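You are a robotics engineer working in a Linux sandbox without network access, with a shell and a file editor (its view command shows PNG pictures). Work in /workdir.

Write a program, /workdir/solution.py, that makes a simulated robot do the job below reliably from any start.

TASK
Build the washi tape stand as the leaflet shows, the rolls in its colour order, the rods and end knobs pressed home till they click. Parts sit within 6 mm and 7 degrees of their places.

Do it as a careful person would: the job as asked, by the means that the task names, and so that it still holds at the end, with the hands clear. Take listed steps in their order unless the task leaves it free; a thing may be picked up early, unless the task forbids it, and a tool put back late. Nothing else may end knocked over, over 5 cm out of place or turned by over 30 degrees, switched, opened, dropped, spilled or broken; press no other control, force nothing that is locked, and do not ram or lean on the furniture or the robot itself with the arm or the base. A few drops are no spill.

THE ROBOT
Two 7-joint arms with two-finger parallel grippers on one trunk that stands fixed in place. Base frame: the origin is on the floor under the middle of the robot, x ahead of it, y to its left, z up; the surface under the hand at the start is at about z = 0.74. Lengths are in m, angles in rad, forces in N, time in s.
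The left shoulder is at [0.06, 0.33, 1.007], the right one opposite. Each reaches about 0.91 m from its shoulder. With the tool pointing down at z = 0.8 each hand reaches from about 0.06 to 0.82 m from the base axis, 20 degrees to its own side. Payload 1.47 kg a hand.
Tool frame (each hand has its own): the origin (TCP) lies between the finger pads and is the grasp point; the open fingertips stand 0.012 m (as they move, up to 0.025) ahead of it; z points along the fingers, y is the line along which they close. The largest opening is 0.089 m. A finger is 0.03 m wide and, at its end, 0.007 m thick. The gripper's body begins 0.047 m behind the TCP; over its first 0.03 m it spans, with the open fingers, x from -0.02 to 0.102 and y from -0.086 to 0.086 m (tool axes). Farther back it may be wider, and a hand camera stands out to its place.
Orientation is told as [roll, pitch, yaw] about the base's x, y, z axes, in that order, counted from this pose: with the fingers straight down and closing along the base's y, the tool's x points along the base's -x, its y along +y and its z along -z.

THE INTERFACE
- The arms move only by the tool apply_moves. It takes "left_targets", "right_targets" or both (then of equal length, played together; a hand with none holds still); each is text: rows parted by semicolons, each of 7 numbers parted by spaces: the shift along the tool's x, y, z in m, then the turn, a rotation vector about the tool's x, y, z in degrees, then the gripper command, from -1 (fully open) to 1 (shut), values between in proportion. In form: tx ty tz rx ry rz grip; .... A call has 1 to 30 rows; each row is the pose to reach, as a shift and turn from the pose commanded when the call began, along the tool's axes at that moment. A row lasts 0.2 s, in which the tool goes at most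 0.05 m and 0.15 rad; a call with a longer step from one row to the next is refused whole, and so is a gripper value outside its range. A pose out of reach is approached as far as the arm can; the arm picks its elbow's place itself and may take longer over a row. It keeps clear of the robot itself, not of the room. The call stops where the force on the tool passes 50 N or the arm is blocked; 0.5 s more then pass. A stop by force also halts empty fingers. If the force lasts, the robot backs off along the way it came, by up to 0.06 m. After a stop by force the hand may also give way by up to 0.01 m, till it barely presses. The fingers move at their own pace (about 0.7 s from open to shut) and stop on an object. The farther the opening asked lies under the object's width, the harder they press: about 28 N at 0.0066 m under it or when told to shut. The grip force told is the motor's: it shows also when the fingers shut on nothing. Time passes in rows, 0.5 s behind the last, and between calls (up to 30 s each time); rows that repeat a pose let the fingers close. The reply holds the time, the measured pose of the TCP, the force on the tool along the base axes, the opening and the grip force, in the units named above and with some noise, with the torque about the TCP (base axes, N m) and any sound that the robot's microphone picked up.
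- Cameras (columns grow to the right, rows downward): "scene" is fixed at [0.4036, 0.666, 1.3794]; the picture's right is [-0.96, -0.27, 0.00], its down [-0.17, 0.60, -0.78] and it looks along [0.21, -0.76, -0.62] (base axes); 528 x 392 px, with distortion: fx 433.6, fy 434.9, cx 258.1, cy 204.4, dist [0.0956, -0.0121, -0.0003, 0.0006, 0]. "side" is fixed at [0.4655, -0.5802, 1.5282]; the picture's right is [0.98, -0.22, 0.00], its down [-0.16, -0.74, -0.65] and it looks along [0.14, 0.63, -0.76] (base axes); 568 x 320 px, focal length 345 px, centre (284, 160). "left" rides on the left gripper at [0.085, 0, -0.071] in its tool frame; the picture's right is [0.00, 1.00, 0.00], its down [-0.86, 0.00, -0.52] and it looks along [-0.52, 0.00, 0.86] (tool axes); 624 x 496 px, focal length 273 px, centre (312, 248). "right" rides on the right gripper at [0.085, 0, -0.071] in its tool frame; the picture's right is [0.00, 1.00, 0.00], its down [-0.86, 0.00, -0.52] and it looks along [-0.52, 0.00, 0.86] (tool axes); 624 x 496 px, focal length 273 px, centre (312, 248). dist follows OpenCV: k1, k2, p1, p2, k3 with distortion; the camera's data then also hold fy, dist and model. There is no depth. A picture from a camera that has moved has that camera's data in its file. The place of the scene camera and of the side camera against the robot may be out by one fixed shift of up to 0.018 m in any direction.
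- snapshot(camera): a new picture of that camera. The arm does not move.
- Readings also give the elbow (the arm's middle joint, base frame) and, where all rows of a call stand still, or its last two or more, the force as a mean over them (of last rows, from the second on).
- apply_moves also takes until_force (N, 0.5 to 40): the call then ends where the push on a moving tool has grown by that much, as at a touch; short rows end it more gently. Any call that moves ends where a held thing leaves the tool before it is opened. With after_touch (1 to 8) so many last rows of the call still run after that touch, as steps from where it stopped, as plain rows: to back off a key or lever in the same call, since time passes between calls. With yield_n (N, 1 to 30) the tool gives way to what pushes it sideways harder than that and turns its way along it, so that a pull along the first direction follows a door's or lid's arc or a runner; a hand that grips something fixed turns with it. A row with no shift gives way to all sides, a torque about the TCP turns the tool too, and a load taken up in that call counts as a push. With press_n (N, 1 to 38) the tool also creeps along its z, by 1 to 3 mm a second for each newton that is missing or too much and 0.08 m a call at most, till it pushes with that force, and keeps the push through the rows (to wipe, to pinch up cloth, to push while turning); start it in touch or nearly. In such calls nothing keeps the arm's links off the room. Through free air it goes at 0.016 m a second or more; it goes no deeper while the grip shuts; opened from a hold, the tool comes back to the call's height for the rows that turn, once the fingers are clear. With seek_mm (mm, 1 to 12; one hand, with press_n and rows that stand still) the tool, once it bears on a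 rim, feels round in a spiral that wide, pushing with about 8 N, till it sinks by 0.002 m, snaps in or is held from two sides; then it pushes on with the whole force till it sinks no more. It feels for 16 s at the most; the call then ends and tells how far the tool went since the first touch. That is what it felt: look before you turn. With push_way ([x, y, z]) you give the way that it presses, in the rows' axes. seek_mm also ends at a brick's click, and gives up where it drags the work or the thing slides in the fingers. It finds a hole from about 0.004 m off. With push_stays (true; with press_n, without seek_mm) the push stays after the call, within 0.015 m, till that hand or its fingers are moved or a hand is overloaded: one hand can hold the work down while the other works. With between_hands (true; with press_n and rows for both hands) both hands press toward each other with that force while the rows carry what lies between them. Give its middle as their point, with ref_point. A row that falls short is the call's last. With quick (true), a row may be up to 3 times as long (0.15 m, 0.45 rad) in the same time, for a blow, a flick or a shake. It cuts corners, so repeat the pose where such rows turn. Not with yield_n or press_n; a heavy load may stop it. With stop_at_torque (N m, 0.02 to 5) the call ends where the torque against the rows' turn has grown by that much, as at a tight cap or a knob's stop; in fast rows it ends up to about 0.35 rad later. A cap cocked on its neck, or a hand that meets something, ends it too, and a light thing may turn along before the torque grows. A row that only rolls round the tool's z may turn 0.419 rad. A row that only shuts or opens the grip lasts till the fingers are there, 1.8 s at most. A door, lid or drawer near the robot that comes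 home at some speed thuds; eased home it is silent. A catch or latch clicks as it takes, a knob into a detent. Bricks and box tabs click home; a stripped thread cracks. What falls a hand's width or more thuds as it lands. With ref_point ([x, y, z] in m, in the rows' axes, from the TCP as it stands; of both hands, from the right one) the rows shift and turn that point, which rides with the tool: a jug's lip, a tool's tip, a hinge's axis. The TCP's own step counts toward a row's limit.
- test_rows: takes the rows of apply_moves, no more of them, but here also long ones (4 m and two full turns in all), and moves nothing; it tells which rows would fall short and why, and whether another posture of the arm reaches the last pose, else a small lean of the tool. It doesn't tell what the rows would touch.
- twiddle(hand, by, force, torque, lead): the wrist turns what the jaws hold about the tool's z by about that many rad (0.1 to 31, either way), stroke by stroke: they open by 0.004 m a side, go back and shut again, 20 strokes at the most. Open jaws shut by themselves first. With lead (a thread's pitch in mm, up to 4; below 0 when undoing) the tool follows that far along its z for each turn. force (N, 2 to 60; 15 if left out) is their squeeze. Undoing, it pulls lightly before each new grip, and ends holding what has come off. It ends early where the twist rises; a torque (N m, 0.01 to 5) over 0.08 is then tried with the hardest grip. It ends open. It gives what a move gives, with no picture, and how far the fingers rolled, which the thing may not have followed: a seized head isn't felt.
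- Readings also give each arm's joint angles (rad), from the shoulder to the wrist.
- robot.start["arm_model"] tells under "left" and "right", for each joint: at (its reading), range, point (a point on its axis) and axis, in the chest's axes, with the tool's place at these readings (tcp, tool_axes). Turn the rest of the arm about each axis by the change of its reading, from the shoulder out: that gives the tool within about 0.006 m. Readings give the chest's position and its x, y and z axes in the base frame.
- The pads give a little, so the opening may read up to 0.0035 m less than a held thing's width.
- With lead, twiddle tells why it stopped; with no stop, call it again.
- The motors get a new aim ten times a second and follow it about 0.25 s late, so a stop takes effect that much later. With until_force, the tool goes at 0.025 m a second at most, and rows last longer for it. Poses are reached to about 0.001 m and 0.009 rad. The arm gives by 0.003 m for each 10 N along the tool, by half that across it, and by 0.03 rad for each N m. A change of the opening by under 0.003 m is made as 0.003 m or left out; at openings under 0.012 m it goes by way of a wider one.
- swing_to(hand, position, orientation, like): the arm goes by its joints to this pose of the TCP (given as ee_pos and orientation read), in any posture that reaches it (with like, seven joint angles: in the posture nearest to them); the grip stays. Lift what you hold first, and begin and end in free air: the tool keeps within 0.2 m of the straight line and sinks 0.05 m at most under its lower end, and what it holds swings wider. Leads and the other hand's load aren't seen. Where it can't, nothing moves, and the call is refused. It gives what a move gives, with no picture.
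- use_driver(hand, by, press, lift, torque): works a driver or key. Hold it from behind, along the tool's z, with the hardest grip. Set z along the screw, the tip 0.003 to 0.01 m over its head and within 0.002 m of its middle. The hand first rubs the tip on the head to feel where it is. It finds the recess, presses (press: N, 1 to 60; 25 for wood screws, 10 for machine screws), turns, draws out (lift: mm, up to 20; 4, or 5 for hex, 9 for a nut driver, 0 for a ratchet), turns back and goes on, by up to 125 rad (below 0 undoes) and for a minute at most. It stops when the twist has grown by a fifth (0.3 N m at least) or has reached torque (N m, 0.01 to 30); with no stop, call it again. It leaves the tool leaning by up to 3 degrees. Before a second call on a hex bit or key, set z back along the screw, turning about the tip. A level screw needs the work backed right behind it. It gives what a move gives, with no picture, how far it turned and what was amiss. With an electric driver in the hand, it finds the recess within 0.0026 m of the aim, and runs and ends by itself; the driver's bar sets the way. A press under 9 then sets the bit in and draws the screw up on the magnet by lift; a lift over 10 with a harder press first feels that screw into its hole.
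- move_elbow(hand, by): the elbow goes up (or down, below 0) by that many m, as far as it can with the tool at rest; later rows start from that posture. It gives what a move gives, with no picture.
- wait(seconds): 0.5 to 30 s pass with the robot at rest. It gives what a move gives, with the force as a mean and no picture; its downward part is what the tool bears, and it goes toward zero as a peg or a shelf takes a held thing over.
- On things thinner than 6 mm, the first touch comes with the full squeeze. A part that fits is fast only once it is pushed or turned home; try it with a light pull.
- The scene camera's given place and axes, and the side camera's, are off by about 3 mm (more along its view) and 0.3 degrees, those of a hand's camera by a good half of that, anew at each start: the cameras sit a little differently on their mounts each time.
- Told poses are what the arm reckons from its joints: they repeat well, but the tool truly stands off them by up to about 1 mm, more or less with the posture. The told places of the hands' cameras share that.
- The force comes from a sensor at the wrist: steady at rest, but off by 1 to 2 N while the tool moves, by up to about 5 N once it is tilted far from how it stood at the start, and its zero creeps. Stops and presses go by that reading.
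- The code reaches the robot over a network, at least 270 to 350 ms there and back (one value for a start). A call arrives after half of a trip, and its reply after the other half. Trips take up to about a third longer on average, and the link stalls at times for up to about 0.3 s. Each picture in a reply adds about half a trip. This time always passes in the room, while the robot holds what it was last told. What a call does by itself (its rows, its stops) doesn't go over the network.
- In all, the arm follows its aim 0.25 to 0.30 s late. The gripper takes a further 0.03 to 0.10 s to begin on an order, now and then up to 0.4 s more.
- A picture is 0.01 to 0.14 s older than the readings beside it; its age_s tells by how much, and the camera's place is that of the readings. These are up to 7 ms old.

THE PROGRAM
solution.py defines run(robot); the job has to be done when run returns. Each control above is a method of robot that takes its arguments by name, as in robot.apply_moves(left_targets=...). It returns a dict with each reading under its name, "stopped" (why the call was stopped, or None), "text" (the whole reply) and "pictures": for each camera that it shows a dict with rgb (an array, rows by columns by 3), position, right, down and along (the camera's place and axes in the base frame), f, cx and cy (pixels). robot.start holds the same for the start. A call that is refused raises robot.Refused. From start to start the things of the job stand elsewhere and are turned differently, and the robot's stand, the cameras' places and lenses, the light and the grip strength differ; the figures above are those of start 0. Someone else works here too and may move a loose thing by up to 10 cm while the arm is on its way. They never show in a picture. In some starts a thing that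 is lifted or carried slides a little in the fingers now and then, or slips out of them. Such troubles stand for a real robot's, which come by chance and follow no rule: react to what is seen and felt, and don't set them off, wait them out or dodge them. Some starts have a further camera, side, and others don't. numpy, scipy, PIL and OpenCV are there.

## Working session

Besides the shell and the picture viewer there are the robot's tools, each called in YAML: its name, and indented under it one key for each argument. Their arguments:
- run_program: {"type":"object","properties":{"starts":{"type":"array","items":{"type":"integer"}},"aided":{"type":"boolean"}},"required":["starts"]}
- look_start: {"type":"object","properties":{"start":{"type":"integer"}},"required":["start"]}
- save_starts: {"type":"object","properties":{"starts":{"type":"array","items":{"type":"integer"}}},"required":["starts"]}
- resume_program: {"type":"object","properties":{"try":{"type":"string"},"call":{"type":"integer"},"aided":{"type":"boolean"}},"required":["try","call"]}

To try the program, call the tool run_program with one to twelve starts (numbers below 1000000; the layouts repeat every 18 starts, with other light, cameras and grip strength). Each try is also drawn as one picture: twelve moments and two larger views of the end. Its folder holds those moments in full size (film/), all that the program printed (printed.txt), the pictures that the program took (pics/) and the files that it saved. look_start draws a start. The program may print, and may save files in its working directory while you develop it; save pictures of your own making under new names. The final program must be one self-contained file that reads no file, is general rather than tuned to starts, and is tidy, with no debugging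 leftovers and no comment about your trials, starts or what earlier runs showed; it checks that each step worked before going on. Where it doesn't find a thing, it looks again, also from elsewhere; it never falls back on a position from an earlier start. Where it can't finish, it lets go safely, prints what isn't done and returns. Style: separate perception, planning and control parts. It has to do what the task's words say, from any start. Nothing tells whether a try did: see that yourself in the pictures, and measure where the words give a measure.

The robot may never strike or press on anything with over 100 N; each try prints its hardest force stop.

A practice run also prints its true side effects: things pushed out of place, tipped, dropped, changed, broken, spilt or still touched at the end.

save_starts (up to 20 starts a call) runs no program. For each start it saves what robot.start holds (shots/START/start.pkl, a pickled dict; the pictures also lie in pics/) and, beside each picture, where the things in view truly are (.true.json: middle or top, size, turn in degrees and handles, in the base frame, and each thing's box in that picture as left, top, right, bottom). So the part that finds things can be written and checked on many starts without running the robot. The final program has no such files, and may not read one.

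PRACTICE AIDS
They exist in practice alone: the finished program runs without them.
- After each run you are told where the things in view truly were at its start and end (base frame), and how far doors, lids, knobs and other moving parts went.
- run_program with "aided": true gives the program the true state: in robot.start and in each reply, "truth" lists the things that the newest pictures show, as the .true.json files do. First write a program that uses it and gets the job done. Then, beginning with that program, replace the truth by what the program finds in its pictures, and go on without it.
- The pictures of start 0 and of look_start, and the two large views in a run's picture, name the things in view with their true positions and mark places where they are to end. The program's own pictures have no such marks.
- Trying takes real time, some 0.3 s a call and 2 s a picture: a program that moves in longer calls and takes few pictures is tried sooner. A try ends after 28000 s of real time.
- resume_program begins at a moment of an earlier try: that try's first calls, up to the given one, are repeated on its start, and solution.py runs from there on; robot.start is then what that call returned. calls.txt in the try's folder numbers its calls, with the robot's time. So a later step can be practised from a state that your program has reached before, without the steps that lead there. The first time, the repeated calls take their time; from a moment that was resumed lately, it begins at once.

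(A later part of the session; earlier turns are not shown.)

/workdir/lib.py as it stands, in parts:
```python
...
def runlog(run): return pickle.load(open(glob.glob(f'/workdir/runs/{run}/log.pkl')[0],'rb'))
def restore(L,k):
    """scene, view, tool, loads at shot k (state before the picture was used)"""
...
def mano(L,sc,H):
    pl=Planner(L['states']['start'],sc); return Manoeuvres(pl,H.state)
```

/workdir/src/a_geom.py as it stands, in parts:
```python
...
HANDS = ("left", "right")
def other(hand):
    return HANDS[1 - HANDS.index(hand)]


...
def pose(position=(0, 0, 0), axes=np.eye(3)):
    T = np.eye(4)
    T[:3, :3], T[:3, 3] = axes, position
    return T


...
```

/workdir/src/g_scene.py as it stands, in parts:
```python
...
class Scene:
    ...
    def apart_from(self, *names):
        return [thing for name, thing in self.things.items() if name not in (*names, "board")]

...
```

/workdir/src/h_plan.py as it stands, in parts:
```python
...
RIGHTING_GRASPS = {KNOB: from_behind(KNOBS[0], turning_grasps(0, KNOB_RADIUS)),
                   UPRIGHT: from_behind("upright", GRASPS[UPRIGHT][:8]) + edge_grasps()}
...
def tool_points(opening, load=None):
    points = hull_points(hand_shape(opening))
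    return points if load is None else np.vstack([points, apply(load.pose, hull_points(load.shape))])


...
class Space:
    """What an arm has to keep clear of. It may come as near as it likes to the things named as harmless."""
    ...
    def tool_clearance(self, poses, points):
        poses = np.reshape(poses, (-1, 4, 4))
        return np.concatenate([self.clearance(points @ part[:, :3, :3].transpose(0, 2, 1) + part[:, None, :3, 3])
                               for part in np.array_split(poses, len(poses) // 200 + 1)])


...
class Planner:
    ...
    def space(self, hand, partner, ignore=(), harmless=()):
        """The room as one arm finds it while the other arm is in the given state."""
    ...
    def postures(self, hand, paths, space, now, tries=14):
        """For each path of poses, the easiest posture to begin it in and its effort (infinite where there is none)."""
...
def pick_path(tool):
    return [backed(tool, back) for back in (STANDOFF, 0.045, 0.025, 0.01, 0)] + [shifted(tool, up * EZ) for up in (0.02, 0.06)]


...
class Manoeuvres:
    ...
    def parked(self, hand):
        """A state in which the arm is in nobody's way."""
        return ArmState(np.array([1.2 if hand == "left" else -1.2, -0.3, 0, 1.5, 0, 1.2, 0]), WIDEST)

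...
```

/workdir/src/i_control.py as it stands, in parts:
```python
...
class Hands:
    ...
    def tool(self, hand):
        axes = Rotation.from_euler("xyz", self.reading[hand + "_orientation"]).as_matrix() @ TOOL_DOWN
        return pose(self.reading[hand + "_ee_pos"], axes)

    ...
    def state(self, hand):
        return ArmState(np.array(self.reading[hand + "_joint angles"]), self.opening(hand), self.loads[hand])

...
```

```bash
cd /workdir; cat src/j_job.py; cat build.py; cat devtail.py
```

```text
# ======================================================================================
# The job
# ======================================================================================

ATTEMPTS = 10
OVERVIEW_HEIGHT = 1.13


class GiveUp(Exception):
    """The job cannot be finished."""


class Job:
    def __init__(self, robot):
        self.hands = Hands(robot)
        cameras = {hand: Camera(robot.start["pictures"][hand], self.hands.tool(hand)) for hand in HANDS}
        self.scene = Scene(cameras)
        self.skills = Skills(self.hands, self.scene, Planner(robot.start, self.scene))
        self.manoeuvres = self.skills.manoeuvres
        self.steps, self.clicks_before = seats(), 0

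    def overview(self):
        """Looks down from high above, from further places if need be, till the fixtures are found; gives the views."""
        shots = []
        for places in (((0.32, 0.2, -0.15), (0.55, 0.2, -0.15)), ((0.43, 0.4, -0.35),), ((0.65, 0.3, -0.1),)):
            for x, *ys in places:
                for hand, y in zip(HANDS, ys):
                    self.hands.move(hand, [pose((x, y, OVERVIEW_HEIGHT), TOOL_DOWN)], step=0.035)
                shots += [self.hands.shot(hand) for hand in HANDS]
            for hand, camera in self.scene.cameras.items():
                camera.calibrate([shot for shot in shots if shot.hand == hand])
            if self.scene.take_in_fixtures(shots):
                return [self.scene.view(shot) for shot in shots]
        raise GiveUp("the board, the base, the holder and the leaflet were not all found")

    def sweep(self, bearing=0.0):
        """Closer views of the whole board, each hand taking its own side."""
        views = []
        for hand, sides in (("left", (0.08, 0.27)), ("right", (-0.31, -0.1))):
            self.skills.rest(other(hand))
            views += [self.skills.look_at(hand, self.scene["board"].centre + side * EY, bearing) for side in sides]
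        return [view for view in views if view is not None]

    def survey(self):
        views = self.overview() + self.sweep()
        for name in (*FIXTURES, *LOOSE_PARTS):
            self.scene.find(name, views)

    def search(self, name):
        """Looks for a part: round the place where it was lost, then all over the board from one side after another."""
        views = []
        if name in self.scene.lost:
            place = np.append(self.scene.lost[name][:2], BOARD_Z)
            hand = "left" if place[1] > 0.15 else "right"
            self.skills.rest(other(hand))
            views = [self.skills.look_at(hand, place, bearing) for bearing in (-35 * DEG, 35 * DEG)]
        for bearing in (0, 70 * DEG, -70 * DEG, None):
            views = [view for view in views if view is not None]
            if views and self.scene.find(name, views, TRUSTED + 0.1 * (bearing is not None)):
                return self.scene.review(views, spare=[name])
            if bearing is not None:
                views += self.sweep(bearing)
                self.scene.review(views, spare=[name])
        raise GiveUp(f"the {name} was not found")

    def partner(self, level):
        """The left arm as it will be while a part is set in."""
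        if level is None or level == self.skills.held_level:
            return self.hands.state("left") if level else self.manoeuvres.parked("left")
        return self.manoeuvres.holding(level) or self.manoeuvres.parked("left")

    def fetch(self, seat, level):
        """Gets the part into the right hand, in a grasp in which it can be seated."""
        name = seat.part
        grasps = self.manoeuvres.seatable(seat, self.partner(level))
        if not grasps:
            raise Setback("its seat is out of reach")
        for _ in range(6):
            if name not in self.scene.things:
                self.search(name)
            if self.scene[name].centre[1] > self.scene["base"].centre[1] + 0.1:
                self.skills.rest("left")
            plan = self.manoeuvres.pick("right", self.scene[name], grasps)
            if plan is None or plan.cost > 6:
                alone = self.manoeuvres.pick("right", self.scene[name], grasps, self.manoeuvres.parked("left"))
                if alone is not None and (plan is None or alone.cost < plan.cost - 1.5):
                    self.skills.rest("left")
                    plan = self.manoeuvres.pick("right", self.scene[name], grasps)
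            if plan is None and not self.relay(name, grasps) and not self.clear_round(name):
                raise Setback("there is no room for the fingers round it")
            if plan is not None and self.skills.take("right", name, plan):
                return
        raise Setback("it could not be taken")

    def relay(self, name, grasps, later=None):
        """Moves a part, in any grasp and with either hand, to where the right hand can take it in one of the grasps.

        `later` are the manoeuvres of the scene as it will be by then, if that is not as it is now.
        Tells False if there is no room for the fingers round the part.
        """
        thing, parked, later = self.scene[name], self.manoeuvres.parked, later or self.manoeuvres
        anyhow, righting = GRASPS[thing.shape] + SPARE_GRASPS[thing.shape], RIGHTING_GRASPS.get(thing.shape, [])
        for ways, fit in product((anyhow, righting), (ROOMY, NARROW, BRUSHING)):
            plans = {hand: self.manoeuvres.pick(hand, thing, ways, parked(other(hand)), [fit]) for hand in HANDS}
            if any(plans.values()):
                break
        else:
            return False
        hand = min(filter(plans.get, HANDS), key=lambda hand: plans[hand].cost)
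        onward = anyhow if ways is righting and thing.shape is KNOB else grasps
        self.skills.let_go()
        self.skills.rest(other(hand))
        if self.skills.take(hand, name, plans[hand]):
            self.skills.lay_down(hand, lambda laid: later.pick("right", laid, onward, parked("left"), [ROOMY]) is not None)
            self.skills.rest("left")
        return True

    def clear_round(self, name):
        """Moves away a loose part that lies close by; tells whether there was one that could be."""
        distances = {each: norm(self.scene[each].centre - self.scene[name].centre) - self.scene[each].shape.radius
                     for each in LOOSE_PARTS if each in self.scene.things and each not in (name, *self.scene.mounted)}
        near = [each for each in sorted(distances, key=distances.get) if distances[each] < 0.06]
        return any(self.relay(each, GRASPS[self.scene[each].shape]) for each in near)

    def make_room(self):
        """Moves away the parts that lie so near the slot that they could not be taken once the upright is in it."""
        slot = apply(self.scene["base"].pose, SLOT_PLACE * MM * EY)
        for index, seat in enumerate(self.steps):
            for _ in range(3):
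                if index == 0 or seat.part not in self.scene.things or norm(self.scene[seat.part].centre - slot) > 0.14:
                    break
                later = self.manoeuvres.after(self.steps[:index])
                grasps = later.seatable(seat, later.parked("left"))
                easy = later.pick("right", self.scene[seat.part], grasps, later.parked("left"), [ROOMY]) is not None
                if easy or not self.relay(seat.part, grasps, later):
                    break

    def steadying_level(self, seat):
        """The height at which the left hand is to hold the upright in this step, if at all."""
        return seat.level or (None if seat.host == "base" else self.skills.held_level or HOLE_HEIGHT["short rod"] * MM)

    def set_in(self, seat):
        """Takes the part, sets it into its seat and lets go of it."""
        if self.hands.loads["right"] is None:
            if seat.host == "base":
                self.make_room()
            self.fetch(seat, self.steadying_level(seat))
        level = self.steadying_level(seat)
        plan = self.manoeuvres.seat(seat, self.hands.loads["right"].pose, self.hands.widths["right"], self.partner(level))
        if plan is None:
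            raise Misfit("it cannot be set in as it is held")
        self.skills.travel("right", plan)
        if level is not None:
            self.skills.hold(level)
        self.clicks_before = self.hands.clicks
        with suppress(Dropped):
            self.skills.enter(seat)
        self.scene.mount(seat)
        self.skills.release("right")

    def mount(self, seat):
        """One step of the leaflet, with its check: a click where one is due, else a look."""
        if seat.part not in self.scene.mounted:
            self.set_in(seat)
        if seat.snaps and self.hands.clicks > self.clicks_before:
            return
        if not self.skills.check(seat):
            self.scene.lose(seat.part)
            raise Setback("it is not on the stand")
        if seat.snaps:
            self.skills.hold(seat.level)
            self.skills.push_home(seat)
            if self.hands.clicks == self.clicks_before:
                raise Setback("it did not click")

    def regroup(self, seat, setback, count):
        """Gets ready for another attempt: with more room, with free hands and, now and then, with a fresh look at all."""
        afresh = count % 3 == 0
        if count > 1 and self.hands.loads["left"] is None:
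            self.skills.rest("left")
        for hand, load in self.hands.loads.items():
            if load is not None and (afresh or isinstance(setback, Misfit) or (hand, load.name) != ("right", seat.part)):
                self.skills.lay_down(hand)
        if afresh:
            views = self.sweep()
            self.scene.find_stand(views)
            self.scene.review(views)

    def carry_out(self, seat):
        last = None
        for count in range(ATTEMPTS):
            try:
                if last is not None:
                    self.regroup(seat, last, count)
                return self.mount(seat)
            except Setback as setback:
                print(f"{seat.part}: {setback}")
                last = setback
                if isinstance(setback, Dropped):
                    self.scene.lose(setback.name, setback.place)
        raise GiveUp(f"the {seat.part} could not be put in its place")

    def build(self):
        self.survey()
        while self.steps:
            self.carry_out(self.steps[0])
            self.steps.pop(0)
            self.skills.planner.forget_refusals()

    def put_away(self, hand):
        """Lays down what the hand holds: on a free spot, or else right where it is."""
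        with suppress(Exception):
            self.skills.lay_down(hand)
        if self.hands.loads[hand] is not None:
            self.skills.lower(hand, shifted(self.hands.aims[hand], (TABLE_Z - self.hands.place(hand)[2]) * EZ))

    def leave(self):
        """Lets go of the stand, lays down what is still held and takes both hands away."""
        with suppress(Exception):
            self.skills.let_go()
        for hand in HANDS:
            with suppress(Exception):
                if self.hands.loads[hand] is not None:
                    self.put_away(hand)
            with suppress(Exception):
                if "board" in self.scene.things:
                    self.skills.rest(hand)


def run(robot):
    job = Job(robot)
    try:
        job.build()
        print("The stand is built.")
    except Exception as reason:
        print(f"Stopped: {reason}. Not done: {', '.join(seat.part for seat in job.steps)}.")
    job.leave()


"""build.py [final] | [steps=N] [resume=RUN:CALL]"""
import glob,sys,pickle,base64,zlib
src=''.join(open(f).read() for f in sorted(glob.glob('/workdir/src/*.py')))
args=dict(a.split('=') for a in sys.argv[1:] if '=' in a)
if 'final' not in sys.argv:
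    res=''
    if 'resume' in args:
        run,call=args['resume'].split(':'); L=pickle.load(open(glob.glob(f'/workdir/runs/{run}/log.pkl')[0],'rb'))
        st=dict(L['states'][int(call)],start=L['states']['start'],call=int(call)); res=base64.b64encode(zlib.compress(pickle.dumps(st))).decode()
    src+=open('/workdir/devtail.py').read()+f'RESUME={res!r}\nCAP={args.get("cap",2000)}\nSTEPS={args.get("steps",99)}\n'
    if 'extra' in args: src+=open(args['extra']).read()
compile(src,'solution.py','exec'); open('/workdir/solution.py','w').write(src)


# ---- DEV ----
import pickle as _pk, time as _tm, traceback as _tb, base64 as _b64, zlib as _zl
np.set_printoptions(precision=4, suppress=True, linewidth=200)
_LOG = []; _SHOTS = []; _JOB = [None]; _N = [0]; _STATES = {}
def _log(*a): _LOG.append(' '.join(str(x) for x in a))
def _f(v, k=1000, n=1): return '[' + ' '.join(('%.' + str(n) + 'f') % (x * k) for x in np.ravel(v)) + ']'
def _dump(job):
    h = job.hands
    return dict(things={n: t.pose for n, t in job.scene.things.items()}, mounted=dict(job.scene.mounted), lost=dict(job.scene.lost), cams={k: (c.mount, c.cast) for k, c in job.scene.cameras.items()},
                grips=dict(h.grips), widths=dict(h.widths), loads={k: l and (l.name, l.pose) for k, l in h.loads.items()}, held=job.skills.held_level, left=len(job.steps),
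                aims=dict(h.aims), reading={k: v for k, v in h.reading.items() if k not in ('pictures', 'text', 'truth')})
_call = Hands.call
def _wcall(self, control, aims, **kw):
    before = self.reading
    if before["time"] > CAP: raise RuntimeError("dev time cap")
    try:
        return _call(self, control, aims, **kw)
    except Setback as e:
        if control == 'swing_to' and 'refused' in str(e):
            h = kw['hand']; st = inverse(self.aims[h]) @ aims[h]
            try: why = self.robot.test_rows(**{h + '_targets': ' '.join('%.5f' % v for v in (*st[:3, 3], *rotvec(st[:3, :3]) / DEG, self.grips[h]))})['text']
            except Exception as e2: why = repr(e2)
            _log('   REFUSED', h, 'from', _f(self.state(h).posture, 1, 3), 'to', _f(kw['like'], 1, 3), _f(kw['position']), 'other', _f(self.state(other(h)).posture, 1, 3), why[:300])
        raise
    finally:
        r = self.reading
        if r is not before:
            _N[0] += 1
            hs = [kw['hand']] if 'hand' in kw else [h for h in HANDS if h + '_targets' in kw]
            if hs or r.get('heard'):
                _log('   %d %.0fs' % (_N[0], r['time']), control[:5], *['%s%s e%s o%.1f F%s' % (h[0].upper(), _f(r[h + '_ee_pos']), _f(self.place(h) - self.aims[h][:3, 3]), r[h + '_opening'] * 1000, _f(r[h + '_ft_force'], 1)) for h in hs],
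                     ('q' + _f(r[hs[0] + '_joint angles'], 1, 2) + ' dq%.2f' % np.abs(np.array(r[hs[0] + '_joint angles']) - kw['like']).max()) if control == 'swing_to' else '', (r['stopped'] or '').replace('the force on the tool changed by as much as was asked', 'TOUCH')[:110].split(';')[0], r.get('heard') or '')
Hands.call = _wcall
_shot = Hands.shot; _TR = {}
def _wshot(self, hand):
    _TR.clear(); s = _shot(self, hand); _N[0] += 1
    _SHOTS.append(dict(hand=hand, call=_N[0], tool=s.tool, state=_dump(_JOB[0]), truth=_TR.get('t'), pic={**s.picture, 'rgb': cv2.imencode('.png', np.asarray(s.picture['rgb']))[1].tobytes()}))
    _log('   shot', len(_SHOTS) - 1, hand); return s
Hands.shot = _wshot
def _wrap(cls, name, show=lambda a, r: '', enter=True):
    fn = getattr(cls, name)
    def w(self, *a, **k):
        tag = [x.part if isinstance(x, Seat) else x for x in a if isinstance(x, (str, Seat, float))]
        if enter: _log(name, *tag)
        t = _tm.process_time(); r = fn(self, *a, **k); s = show((self, *a), r)
        if s: _log('  ->', name, *tag, s, 'cpu%.1f' % (_tm.process_time() - t))
        return r
    setattr(cls, name, w)
for _n in ('fetch', 'relay', 'search', 'sweep', 'leave', 'make_room', 'clear_round', 'regroup'): _wrap(Job, _n)
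for _n in ('lay_down', 'hold', 'enter', 'release', 'push_home'): _wrap(Skills, _n)
_wrap(Skills, 'take', lambda a, r: '%s cost %.1f open %.0f' % (r, a[3].cost, a[3].note[2] * 1000))
_feed = Skills.feed
def _wfeed(self, way, travel, *a):
    p = self.hands.aims['right'][:3, 3].copy(); n = _N[0]; r = _feed(self, way, travel, *a); d = self.hands.aims['right'][:3, 3] - p
    _log('  -> feed gone %.1f of %.1f' % (r * 1000, travel * 1000), 'aside', _f(d - (d @ way) * way), 'calls', _N[0] - n); return r
Skills.feed = _wfeed
_wrap(Scene, 'shows_mounted', lambda a, r: str(r), False)
_wrap(Planner, 'route', lambda a, r: 'none' if r is None else (len(r) > 2) * ('%d pieces' % len(r)), False)
_fit = fit_pose; _FITS = []
def fit_pose(thing, views, slack, *a, **k):
    r = _fit(thing, views, slack, *a, **k); _FITS.append((thing, r)); del _FITS[:-40]; return r
def _fits(n):
    return ' | '.join('%s d%s t%s s%.2f n%d' % (t.name, _f(apply(r.pose, t.shape.centre) - t.centre), _f(rotvec(r.pose[:3, :3] @ t.pose[:3, :3].T), 1 / DEG), r.support, r.count) for t, r in _FITS[-n:])
_wrap(Scene, 'measure_stand', lambda a, r: _fits(1), False)
_wrap(Scene, 'measure_seat', lambda a, r: _fits(1), False)
_ml = measure_load
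def measure_load(load, tool, view):
    _FITS.clear(); r = _ml(load, tool, view)
    _log('  -> load', load.name, 'tries', len(_FITS), 'best %.2f' % max(f.support for _, f in _FITS), None if r is None else 'd%s t%s' % (_f(r.centre - load.centre), _f(rotvec(r.pose[:3, :3] @ load.pose[:3, :3].T), 1 / DEG))); return r
_find = Scene.find; _loc = best_guess; _M = [0]
def best_guess(*a, **k):
    r = _loc(*a, **k); _M.append(r[1]); return r
def _wfind(self, name, views, *a):
    old = self.things.get(name); _M.clear(); r = _find(self, name, views, *a)
    if not a or r: _log('  -> find', name, r, _f(_M, 1, 2), (_f(self[name].centre) + ('' if old is None else ' moved' + _f(self[name].centre - old.centre))) if r else '')
    return r
Scene.find = _wfind
_mount = Job.mount
def _wmount(self, seat):
    _log('== MOUNT', seat.part, 'after call', _N[0]); _STATES[_N[0]] = _dump(self)
    try: return _mount(self, seat)
    except Exception as e: _log('!! ', repr(e)); raise
Job.mount = _wmount
_build = Job.build
def _wbuild(self):
    try: return _build(self)
    except Exception as e:
        if not isinstance(e, (GiveUp, Setback)): _log(_tb.format_exc()); print(_tb.format_exc()[-500:])
        raise
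Job.build = _wbuild
_init = Job.__init__
def _winit(self, robot):
    if RESUME:
        st = _pk.loads(_zl.decompress(_b64.b64decode(RESUME)))
        robot.start.setdefault('arm_model', st['start']['arm_model']); robot.start['pictures'] = st['start']['pictures']
        start = robot.start
        class R:
            Refused = robot.Refused
            def __getattr__(s, n): return getattr(robot, n)
        r = R(); r.start = {**start, **st['start']}; _init(self, r); self.hands.reading = robot.wait(seconds=0.5); _N[0] = st['call'] + 1
        for n, T in st['things'].items(): self.scene.put(Thing(n, KINDS[n].shape, T))
        self.scene.mounted = st['mounted']; self.scene.lost = st.get('lost', {})
        for k, c in self.scene.cameras.items(): c.mount, c.cast = st['cams'][k]
        self.hands.grips, self.hands.widths, self.hands.aims = st['grips'], st['widths'], st['aims']
        self.hands.loads = {k: l and Thing(l[0], KINDS[l[0]].shape, l[1]) for k, l in st['loads'].items()}
        self.skills.held_level = st['held']; self.steps = self.steps[-st['left']:][:STEPS]; self.survey = lambda: None
        _STATES['start'] = st['start']
    else:
        _init(self, robot); self.steps = self.steps[:STEPS]
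        _STATES['start'] = {**{k: v for k, v in robot.start.items() if k not in ('truth', 'text')}, 'pictures': {h: {k: v for k, v in robot.start['pictures'][h].items() if k != 'rgb'} for h in HANDS}}
    _JOB[0] = self
    class _R:
        Refused = robot.Refused
        def __getattr__(s, n): return getattr(robot, n)
        def snapshot(s, **k):
            r = robot.snapshot(**k); _TR['t'] = r.get('truth'); return r
    self.hands.robot = _R()
Job.__init__ = _winit
_run = run
def run(robot):
    try: _run(robot)
    except Exception: _log(_tb.format_exc()); print(_tb.format_exc()[-600:])
    finally:
        open('log.txt', 'w').write('\n'.join(_LOG) + '\n'); _pk.dump(dict(shots=_SHOTS, states=_STATES), open('log.pkl', 'wb'))
        print('calls', _N[0], 'shots', len(_SHOTS), 'time', _JOB[0].hands.reading['time'], 'cpu %.0f' % _tm.process_time())
```

```bash
cd /workdir; cat lib.py dv.py ed.py drop.py; ls runs | tail -30
```

```text
import glob,json,pickle,sys,time
exec(''.join(open(f).read() for f in sorted(glob.glob('/workdir/src/*.py'))))
np.set_printoptions(precision=4,suppress=True,linewidth=200)
def load(f):
    d=json.load(open(f[:-4]+'.json')); d['rgb']=cv2.imread(f)[:,:,::-1].copy(); return d
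def told(p): return pose(p['position'],axes_from(np.array(p['along']),np.array(p['right'])))
def survey(i): return pickle.load(open(f'/workdir/data/survey{i}.pkl','rb'))
def draw(view,things,others=(),scale=3,crop=True,pad=25,gamma=0.75,match=False):
    im=(255*(np.clip(view.rgb,0,255)/255)**gamma).astype(np.uint8)[:,:,::-1]
    im=cv2.resize(im,None,fx=scale,fy=scale,interpolation=cv2.INTER_CUBIC).copy(); allp=[]
    for t in things:
        P,N=view.outline(t,[o for o in others if o is not t])
        if not len(P): continue
        uv,_=view.project(apply(t.pose,P)); allp.append(uv)
        for u in uv: cv2.circle(im,(int(u[0]*scale),int(u[1]*scale)),1 if scale>2 else 0,(0,0,255),-1)
    if crop and allp:
        a=np.vstack(allp); lo=np.maximum((a.min(0)-pad)*scale,0).astype(int); hi=((a.max(0)+pad)*scale).astype(int)
        im=im[lo[1]:hi[1],lo[0]:hi[0]]
    return im
def sheet(ims,out,width=1600):
    rows=[[]];w=0
    for im in ims:
        if w+im.shape[1]>width and rows[-1]: rows.append([]);w=0
        rows[-1].append(im);w+=im.shape[1]
    H=sum(max(i.shape[0] for i in r) for r in rows); W=max(sum(i.shape[1] for i in r) for r in rows)
    M=np.zeros((H,W,3),np.uint8);y=0
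    for r in rows:
        x=0
        for im in r: M[y:y+im.shape[0],x:x+im.shape[1]]=im; x+=im.shape[1]
        y+=max(i.shape[0] for i in r)
    cv2.imwrite(out,M)
def runlog(run): return pickle.load(open(glob.glob(f'/workdir/runs/{run}/log.pkl')[0],'rb'))
def restore(L,k):
    """scene, view, tool, loads at shot k (state before the picture was used)"""
    s=L['shots'][k]; st=s['state']; start=L['states']['start']
    cams={h:Camera.__new__(Camera) for h in HANDS}
    for h,c in cams.items(): c.mount,c.cast=st['cams'][h]
    sc=Scene(cams)
    for n,T in st['things'].items(): sc.put(Thing(n,KINDS[n].shape,T))
    sc.mounted=dict(st['mounted']); sc.lost=dict(st.get('lost',{}))
    H=Hands.__new__(Hands); H.reading=st['reading']; H.widths=st['widths']; H.grips=st['grips']; H.loads={h:l and Thing(l[0],KINDS[l[0]].shape,l[1]) for h,l in st['loads'].items()}
    pic=dict(s['pic'],rgb=cv2.imdecode(np.frombuffer(s['pic']['rgb'],np.uint8),1)); hand=s['hand']
    screens=[Thing("hand", hand_shape(H.opening(e), whole=e != hand), H.tool(e)) for e in HANDS]+[l.at(H.tool(e)@l.pose) for e,l in H.loads.items() if l is not None]
    shot=Shot(hand,pic,s['tool'],screens)
    return sc,(sc.view(shot) if 'board' in sc.things else None),H,shot
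def mano(L,sc,H):
    pl=Planner(L['states']['start'],sc); return Manoeuvres(pl,H.state)
"""dv.py RUN name shot.. : crops round the believed (after) and true place of a part"""
from lib import *
L=runlog(sys.argv[1]); name=sys.argv[2]; ims=[]; args=dict(a.split('=') for a in sys.argv[3:] if '=' in a); R=float(args.get('r',0.13)); S=int(args.get('s',400))
for k in [int(a) for a in sys.argv[3:] if '=' not in a]:
    sc,view,H,shot=restore(L,k); after=restore(L,min(k+1,len(L['shots'])-1))[0]
    t=after.things.get(name) or sc.things.get(name)
    key={'first knob':'end knob','second knob':'end knob'}.get(name,name if name in ('upright',*RODS) else 'washi roll')
    c=np.array(eval(args['c'])) if 'c' in args else (t.centre if t else None)
    tr=[x for x in (L['shots'][k]['truth'] or []) if x['name']==key]
    if c is None and tr: c=np.array(tr[0]['centre'])
    tr=sorted(tr,key=lambda x:norm(np.array(x['centre'])-c))[:1]
    print(k,shot.hand,t and (t.centre.round(3),t.pose[2,:3].round(2)),[(x['centre'],x.get('tilt'),x.get('yaw'),x.get('foot_top_z')) for x in tr])
    if c is None: continue
    p,d=view.project(c); r=R*273/d; sc_=S/2/r
    im=draw(view,[t] if t and args.get('raw')!='1' else [],list(after.things.values()),scale=sc_,crop=False)
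    im=cv2.copyMakeBorder(im,S,S,S,S,0); x,y=(p*sc_).astype(int)+S
    im=im[max(y-S//2,0):y+S//2,max(x-S//2,0):x+S//2].copy()
    if im.size: cv2.putText(im,str(k),(5,20),0,0.7,(0,255,0),2); ims.append(im)
sheet(ims,'v/a.png',1600)
def sub(f,a,b):
    import glob
    f=f if '/' in f or f.endswith('.py') else glob.glob(f'/workdir/src/{f}_*.py')[0]
    s=open(f).read(); assert s.count(a)==1,(f,s.count(a),a); open(f,'w').write(s.replace(a,b))
def between(f,a,b,new):
    import glob
    f=f if '/' in f or f.endswith('.py') else glob.glob(f'/workdir/src/{f}_*.py')[0]
    s=open(f).read(); i=s.index(a); j=s.index(b,i+1) if b else len(s); open(f,'w').write(s[:i]+new+s[j:])
# ---- drop test ----
_RNG=[None]; _DROP=[]
_init2=Job.__init__
def _dinit(self, robot):
    rng=_RNG[0]=np.random.default_rng(int(abs(sum(np.asarray(robot.start['pictures']['left']['rgb'],float).ravel()[:5000]))))
    rod=('short rod','long rod')[rng.integers(2)]; roll=str(rng.choice(LONG_ORDER+SHORT_ORDER))
    for r in ROLLS_ON: ROLLS_ON[r]=(roll,) if r==rod else ()
    _init2(self, robot)
    knob=KNOBS[rod=='long rod']
    self.steps=[s for s in self.steps if s.part in ('upright',rod,roll,knob)]
    _DROP[:]=[n for n,p in (('upright',PDROP[0]),(rod,PDROP[1]),(roll,PDROP[2]),(knob,PDROP[3])) if rng.random()<p]
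    print('drops',_DROP,'steps',[s.part for s in self.steps])
Job.__init__=_dinit
_travel=Skills.travel
def _dtravel(self, hand, plan):
    load=self.hands.loads[hand]
    if plan is not None and load is not None and load.name in _DROP and hand=='right' and isinstance(plan.note,float):
        _DROP.remove(load.name); st=self.hands.state(hand)
        way=self.planner.route(hand, st.posture, plan.posture, self.planner.space(hand, self.hands.state('left')), tool_points(st.opening, st.load))
        if way:
            u=_RNG[0].uniform(0.15,1.0)*len(way); k=min(int(u),len(way)-1)
            for q in way[:k]: self.swing(hand,q)
            a=self.hands.state(hand).posture; self.swing(hand,a+(u-k)*(way[k]-a))
            _log('@@ DROP',load.name,_f(apply(self.hands.tool(hand),load.centre)),'base',_f(self.scene['base'].centre))
            self.hands.grips[hand]=float(1-2*(self.hands.opening(hand)+0.012)/WIDEST); self.hands.play({hand:[self.hands.aims[hand]]*4})
            self.hands.grips[hand]=1.0; self.hands.play({hand:[self.hands.aims[hand]]*4})
    return _travel(self, hand, plan)
Skills.travel=_dtravel
_carry=Job.carry_out
def _dcarry(self, seat):
    try: _carry(self, seat); print('OK',seat.part,int(self.hands.reading['time']))
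    except GiveUp as e:
        print('GAVE UP',e); _log('@@ GAVE UP',e)
        if KINDS[seat.part].shape is not ROLL: raise
        for r in ROLLS_ON: ROLLS_ON[r]=()
        for h in HANDS:
            if self.hands.loads[h] is not None: self.put_away(h)
Job.carry_out=_dcarry
PDROP=(0.7,0.7,1,1)
024_start0
024_start1
024_start10
024_start13
024_start14
024_start17
024_start2
024_start3
024_start5
024_start7
024_start8
024_start9
025_start18
025_start19
025_start22
025_start24
025_start26
025_start27
025_start28
025_start29
025_start30
025_start32
025_start33
025_start34
026_start40
026_start41
026_start43
026_start45
026_start48
026_start51
```

```bash
cd /workdir; grep -v "^   [0-9]" runs/026_start45/log.txt | cut -c1-170 | sed -n 15,90p
```

```text
  -> find holder True [0.78] [479.7 320.3 756.7] moved[-0.8 0.0 -0.0]
  -> find upright True [0.69] [293.5 60.2 757.0]
  -> find red True [0.77] [392.8 -281.2 747.5]
  -> find orange True [0.66] [413.9 256.5 756.5]
  -> find yellow True [0.74] [421.8 -209.2 756.5]
  -> find green True [0.65] [375.0 -113.5 756.5]
  -> find blue True [0.67] [261.3 160.5 756.5]
  -> find purple True [0.62] [419.9 327.3 756.5]
  -> find pink True [0.71] [265.2 -187.6 756.5]
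  -> find teal True [0.62] [299.0 -62.6 756.5]
  -> find black True [0.76] [341.0 -212.2 756.5]
  -> find long rod True [0.92] [480.4 350.2 808.4]
  -> find short rod True [0.66] [305.4 282.2 761.0]
  -> find first knob True [0.78] [317.4 354.7 757.0]
  -> find second knob True [0.63] [297.3 230.5 757.0]
== MOUNT upright after call 26
make_room
fetch upright
take right upright
   shot 8 right
  -> find upright True [1.22] [293.8 59.9 757.0] moved[0.2 -0.3 0.0]
  -> take right upright True cost 3.2 open 64 cpu0.6
@@ DROP upright [407.8 171.0 901.4] base [450.4 100.3 764.5]
!!  Dropped('the upright slipped out of the fingers')
regroup upright
== MOUNT upright after call 37
make_room
fetch upright
search upright
   shot 9 left
   shot 10 left
  -> find upright True [0.83] [391.4 302.2 768.2]
  -> find purple True [0.70] [432.4 337.5 756.5] moved[12.5 10.2 0.0]
  -> find short rod True [0.86] [306.7 289.6 761.0] moved[1.3 7.4 0.0]
relay upright
clear_round upright
relay orange
relay purple
take left purple
   shot 11 left
  -> find purple False [0.00 0.00] 
  -> take left purple False cost 3.3 open 49 cpu0.4
relay upright
clear_round upright
relay orange
relay short rod
take left short rod
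   shot 12 left
  -> find short rod True [0.81] [305.5 289.5 761.0] moved[-1.2 -0.1 0.0]
  -> take left short rod True cost 1.9 open 38 cpu0.9
lay_down left
   shot 13 left
  -> load short rod tries 1 best 0.88 d[1.4 -0.0 -0.3] t[-0.1 0.7 -0.3]
release left
relay upright
clear_round upright
relay orange
relay long rod
take left long rod
   shot 14 left
  -> find long rod True [0.76] [479.9 351.1 812.4] moved[-0.4 0.9 4.0]
  -> take left long rod False cost 1.5 open 38 cpu0.5
relay upright
clear_round upright
relay orange
relay long rod
take left long rod
   shot 15 left
  -> find long rod True [0.59] [480.6 347.1 808.4] moved[0.7 -4.0 -4.0]
  -> take left long rod False cost 1.6 open 38 cpu0.4
relay upright
clear_round upright
relay orange
relay long rod
take left long rod
   shot 16 left
```

```bash
cd /workdir; export OMP_NUM_THREADS=1; python3 dv.py 026_start45 upright 9 10 11 12 14 15 16 s=400
```

```text
9 left None [([0.392, 0.301, 0.768], 172, -53.0, [0.749, 0.787])]
10 left (array([0.391, 0.302, 0.768]), array([ 0.01,  0.99, -0.14])) [([0.392, 0.301, 0.768], 172, -53.0, [0.749, 0.787])]
11 left (array([0.391, 0.302, 0.768]), array([ 0.01,  0.99, -0.14])) [([0.392, 0.301, 0.768], 172, -53.0, [0.749, 0.787])]
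12 left (array([0.391, 0.302, 0.767]), array([ 0.02,  0.99, -0.14])) [([0.392, 0.301, 0.768], 172, -53.0, [0.749, 0.787])]
14 left (array([0.391, 0.301, 0.767]), array([ 0.03,  0.99, -0.15])) [([0.392, 0.301, 0.768], 172, -53.0, [0.749, 0.787])]
15 left (array([0.391, 0.301, 0.767]), array([ 0.03,  0.99, -0.15])) [([0.392, 0.301, 0.768], 172, -53.0, [0.749, 0.787])]
16 left (array([0.391, 0.301, 0.767]), array([ 0.03,  0.99, -0.15])) [([0.392, 0.301, 0.768], 172, -53.0, [0.749, 0.787])]
```

View /workdir/v/a.png

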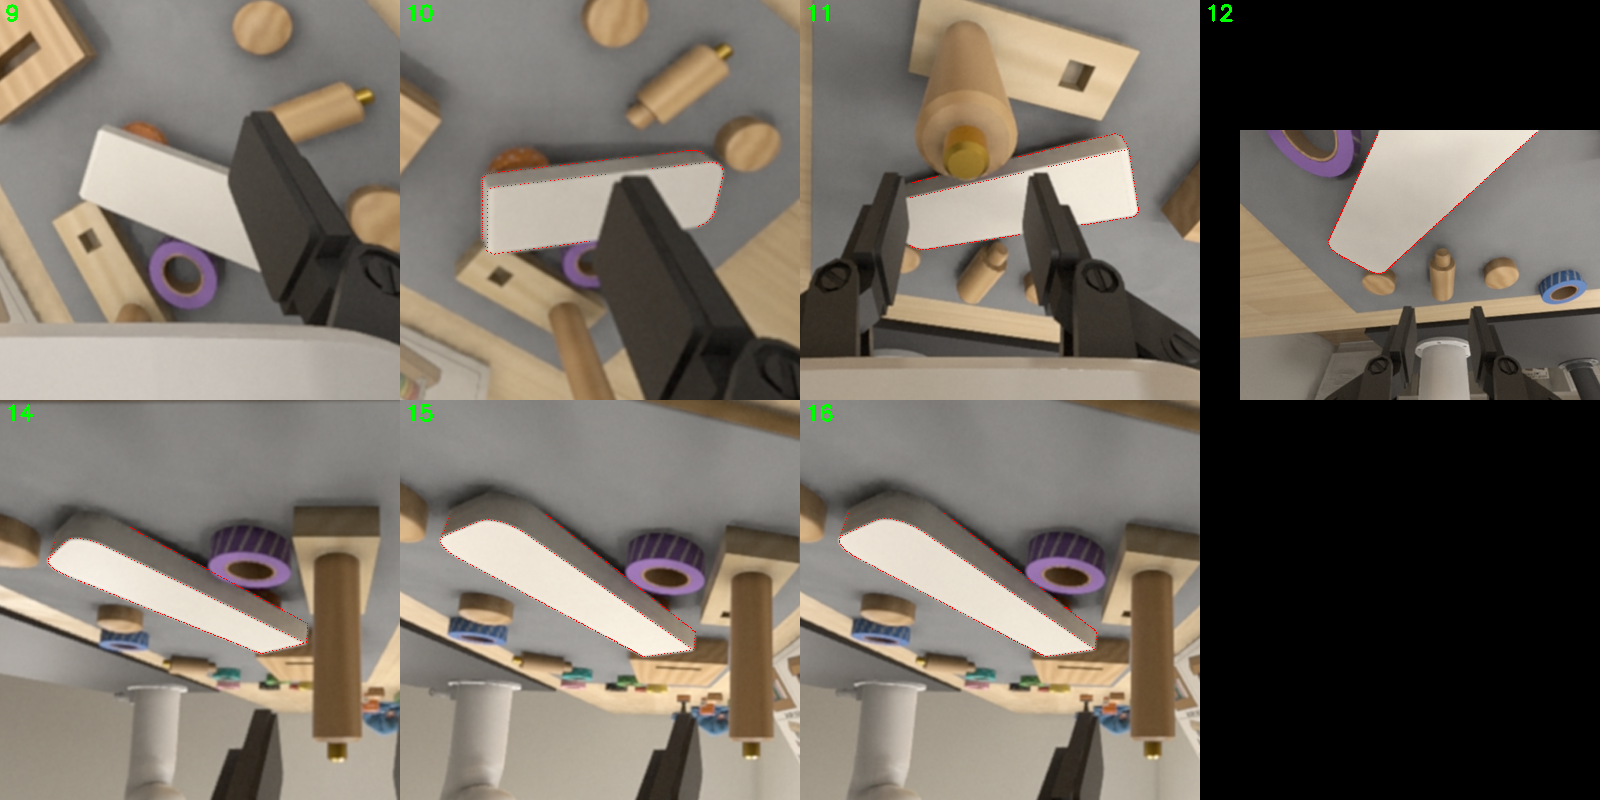

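```bash
cd /workdir; export OMP_NUM_THREADS=1; cat > t30.py <<'E'
from lib import *
L=runlog(sys.argv[1]); sc,view,H,shot=restore(L,int(sys.argv[2])); M=mano(L,sc,H); name=sys.argv[3]
th=sc[name]
for hand in HANDS:
  for g in RIGHTING_GRASPS[th.shape]:
    path=pick_path(th.pose@g.tool); pts=np.vstack([tool_points(g.width+0.006),tool_points(g.width)])
    out=[]
    for t in list(sc.apart_from(name))+[sc['board']]:
        c=Space([t],[]).tool_clearance(path,pts).min()
        if c<0.003: out.append((t.name,round(c*1000,1)))
    q,e=M.planner.postures(hand,np.array([path]),M.planner.space(hand,M.parked(other(hand)),[name]),H.state(hand).posture)
    print(hand,g.tool[:3,3].round(3),(th.pose@g.tool)[:3,2].round(2),out,e)
E
python3 t30.py 026_start45 11 upright
```

```text
left [0.    0.021 0.07 ] [ 0.48 -0.64 -0.6 ] [('purple', np.float64(2.3))] [inf]
left [0.    0.021 0.09 ] [ 0.48 -0.64 -0.6 ] [('purple', np.float64(-2.5))] [inf]
left [0.    0.021 0.11 ] [ 0.48 -0.64 -0.6 ] [] [inf]
left [0.    0.021 0.13 ] [ 0.48 -0.64 -0.6 ] [] [inf]
left [0.    0.021 0.063] [ 0.37 -0.5  -0.79] [('purple', np.float64(2.4))] [inf]
left [0.    0.021 0.083] [ 0.37 -0.5  -0.79] [('purple', np.float64(-2.4))] [inf]
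left [0.    0.021 0.103] [ 0.37 -0.5  -0.79] [] [inf]
left [0.    0.021 0.123] [ 0.37 -0.5  -0.79] [] [inf]
left [-0.038  0.     0.092] [-0.14 -0.98  0.11] [('purple', np.float64(-7.4)), ('board', np.float64(-4.5))] [inf]
left [-0.038  0.     0.117] [-0.14 -0.98  0.11] [('purple', np.float64(-1.5)), ('board', np.float64(-4.5))] [inf]
left [0.038 0.    0.092] [ 0.99 -0.13  0.09] [('short rod', np.float64(-9.3)), ('board', np.float64(-4.5))] [inf]
left [0.038 0.    0.117] [ 0.99 -0.13  0.09] [('short rod', np.float64(-6.3)), ('board', np.float64(-4.5))] [inf]
right [0.    0.021 0.07 ] [ 0.48 -0.64 -0.6 ] [('purple', np.float64(2.3))] [inf]
right [0.    0.021 0.09 ] [ 0.48 -0.64 -0.6 ] [('purple', np.float64(-2.5))] [inf]
right [0.    0.021 0.11 ] [ 0.48 -0.64 -0.6 ] [] [inf]
right [0.    0.021 0.13 ] [ 0.48 -0.64 -0.6 ] [] [inf]
right [0.    0.021 0.063] [ 0.37 -0.5  -0.79] [('purple', np.float64(2.4))] [inf]
right [0.    0.021 0.083] [ 0.37 -0.5  -0.79] [('purple', np.float64(-2.4))] [inf]
right [0.    0.021 0.103] [ 0.37 -0.5  -0.79] [] [inf]
right [0.    0.021 0.123] [ 0.37 -0.5  -0.79] [] [inf]
right [-0.038  0.     0.092] [-0.14 -0.98  0.11] [('purple', np.float64(-7.4)), ('board', np.float64(-4.5))] [inf]
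right [-0.038  0.     0.117] [-0.14 -0.98  0.11] [('purple', np.float64(-1.5)), ('board', np.float64(-4.5))] [inf]
right [0.038 0.    0.092] [ 0.99 -0.13  0.09] [('short rod', np.float64(-9.3)), ('board', np.float64(-4.5))] [inf]
right [0.038 0.    0.117] [ 0.99 -0.13  0.09] [('short rod', np.float64(-6.3)), ('board', np.float64(-4.5))] [inf]
```

```bash
cd /workdir; export OMP_NUM_THREADS=1; python3 dv.py 026_start48 purple 22 23 24 25 26 27 28 29 30 31 32 33 "c=(0.562,-0.042,0.762)" r=0.08 raw=1 s=380 | cut -c1-150
```

```text
22 right None [([0.563, -0.042, 0.762], 90, 0.0, [0.731, 0.793])]
23 right None [([0.563, -0.042, 0.762], 90, 0.0, [0.731, 0.793])]
24 left None [([0.563, -0.042, 0.762], 90, 0.0, [0.731, 0.793])]
25 left None [([0.563, -0.042, 0.762], 90, 0.0, [0.731, 0.793])]
26 right None [([0.563, -0.042, 0.762], 90, 0.0, [0.731, 0.793])]
27 right None [([0.563, -0.042, 0.762], 90, 0.0, [0.731, 0.793])]
28 left None [([0.563, -0.042, 0.762], 90, 0.0, [0.731, 0.793])]
29 left None [([0.563, -0.042, 0.762], 90, 0.0, [0.731, 0.793])]
30 right None [([0.563, -0.042, 0.762], 90, 0.0, [0.731, 0.793])]
31 right None [([0.563, -0.042, 0.762], 90, 0.0, [0.731, 0.793])]
32 left None [([0.563, -0.042, 0.762], 90, 0.0, [0.731, 0.793])]
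33 left None [([0.563, -0.042, 0.762], 90, 0.0, [0.731, 0.793])]
```

View /workdir/v/a.png

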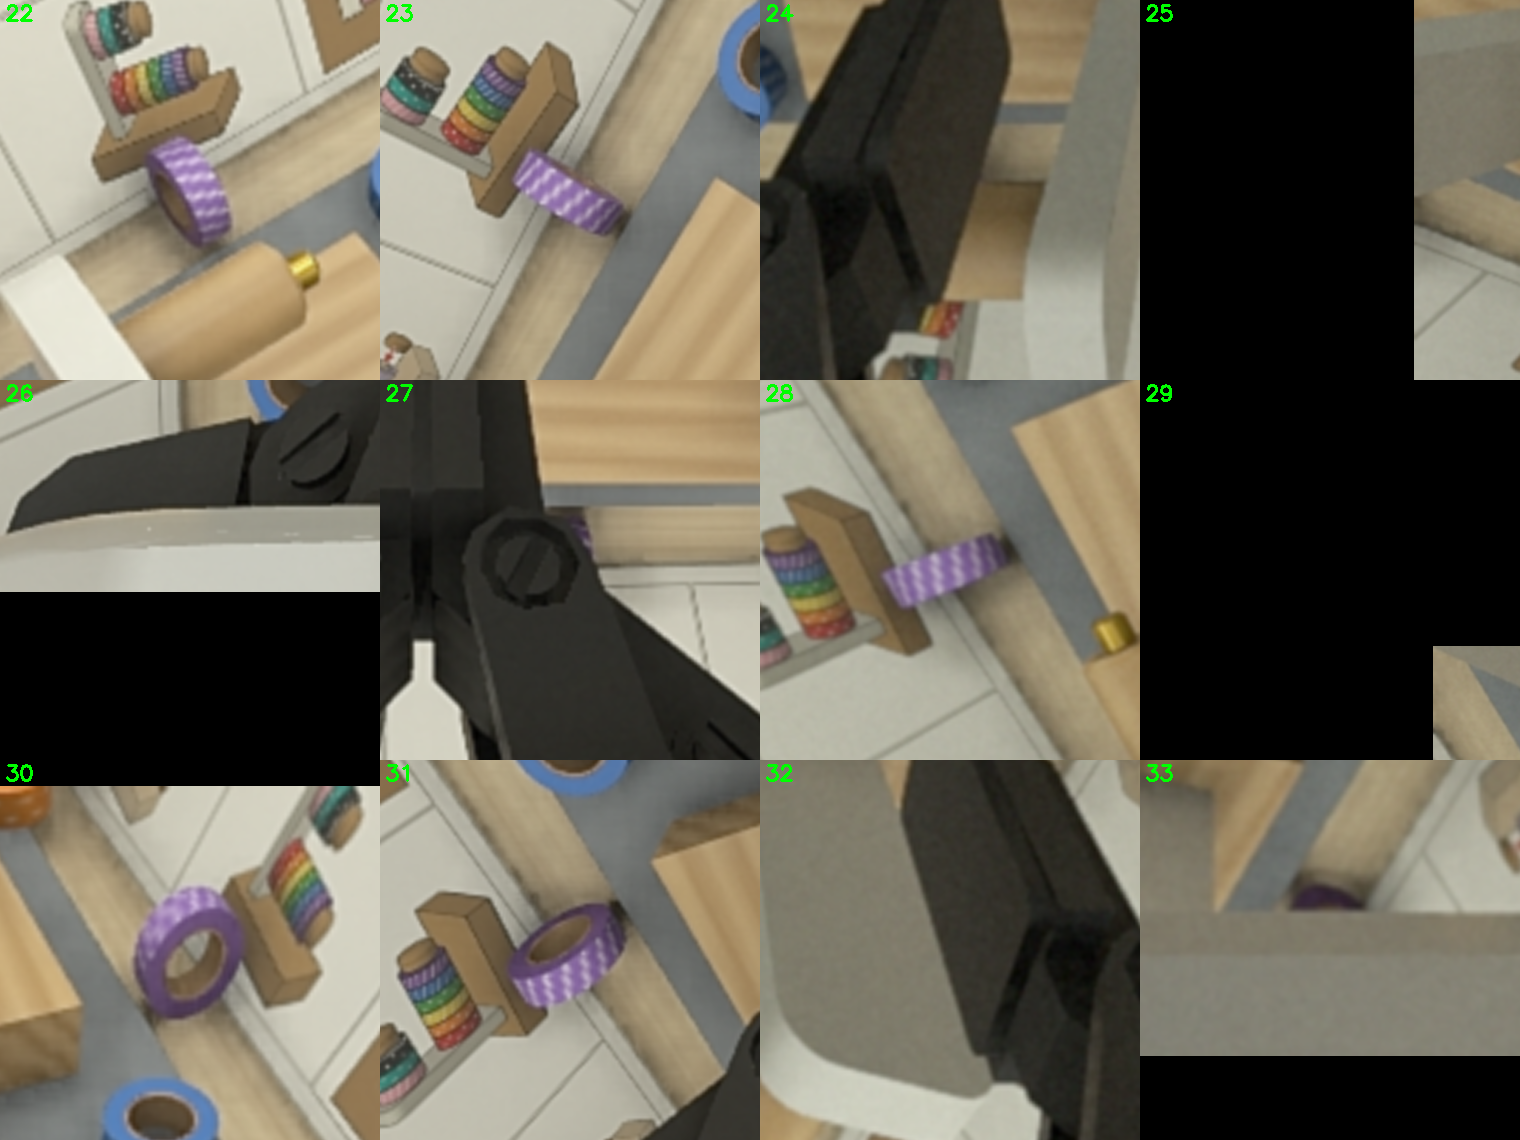

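```bash
cd /workdir; for f in runs/02[0-5]_*/log.txt; do n=$(grep -c "Dropped" $f); if [ $n -gt 0 ]; then echo $f; grep -E "Dropped|-> take .* True" $f | cut -c1-70 | awk '/Dropped/{print "   after",k,"lifts:",$0} /take/{k++}'; fi; done; grep -B6 -A3 "Dropped" runs/025_start2[4-9]/log.txt | cut -c1-200 | head -60
```

```text
runs/024_start0/log.txt
   after 6 lifts: !!  Dropped('the short rod slipped out of the fingers')
runs/024_start5/log.txt
   after  lifts: !!  Dropped('the upright slipped out of the fingers')
runs/025_start19/log.txt
   after 16 lifts: !!  Dropped('the first knob slipped out of the fingers')
runs/025_start33/log.txt
   after 1 lifts: !!  Dropped('the upright slipped out of the fingers')
   after 1 lifts: !!  Dropped('the upright slipped out of the fingers')
```

```bash
cd /workdir; export OMP_NUM_THREADS=1; grep -v "^   [0-9]" runs/026_start51/log.txt | cut -c1-150 | sed -n '/DROP long/,/take right long rod True/p' | head -60; python3 dv.py 026_start51 "long rod" 17 18 19 20 21 22 23 24 r=0.1 | cut -c1-170
```

```text
@@ DROP long rod [500.2 116.5 828.6] base [500.2 151.2 764.5]
!!  Dropped('the long rod slipped out of the fingers')
regroup long rod
== MOUNT long rod after call 109
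fetch long rod 0.06
search long rod
   shot 17 right
   shot 18 right
  -> find long rod True [0.90] [224.9 97.9 752.0]
take right long rod
   shot 19 right
  -> find long rod True [0.49 0.56] [217.8 44.6 752.0] moved[-7.0 -53.3 -0.0]
  -> take right long rod False cost 2.6 open 38 cpu1.1
take right long rod
   shot 20 right
  -> find long rod False [0.42 0.39] 
  -> take right long rod False cost 3.5 open 38 cpu0.9
search long rod
   shot 21 right
   shot 22 right
  -> find long rod True [0.58] [453.4 156.8 792.0]
take right long rod
   shot 23 right
  -> find long rod True [0.31 0.89] [492.1 118.8 792.0] moved[38.7 -38.0 0.0]
  -> take right long rod False cost 3.1 open 38 cpu1.3
take right long rod
   shot 24 right
  -> find long rod True [0.98] [492.1 118.6 792.0] moved[-0.0 -0.2 0.0]
  -> take right long rod True cost 2.5 open 38 cpu0.3
17 right None [([0.492, 0.118, 0.792], 90, -3.0, [0.779, 0.805])]
18 right (array([0.225, 0.098, 0.752]), array([ 1., -0.,  0.])) [([0.492, 0.118, 0.792], 90, -3.0, [0.779, 0.805])]
19 right (array([0.218, 0.045, 0.752]), array([ 1.,  0., -0.])) [([0.492, 0.118, 0.792], 90, -3.0, [0.779, 0.805])]
20 right (array([0.218, 0.045, 0.752]), array([ 1.,  0., -0.])) [([0.492, 0.118, 0.792], 90, -3.0, [0.779, 0.805])]
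21 right None [([0.492, 0.118, 0.792], 90, -3.0, [0.779, 0.805])]
22 right (array([0.453, 0.157, 0.792]), array([ 1., -0., -0.])) [([0.492, 0.118, 0.792], 90, -3.0, [0.779, 0.805])]
23 right (array([0.492, 0.119, 0.792]), array([ 1.,  0., -0.])) [([0.492, 0.118, 0.792], 90, -3.0, [0.779, 0.805])]
24 right (array([0.492, 0.119, 0.792]), array([ 1.,  0., -0.])) [([0.492, 0.118, 0.792], 90, -3.0, [0.779, 0.805])]
```

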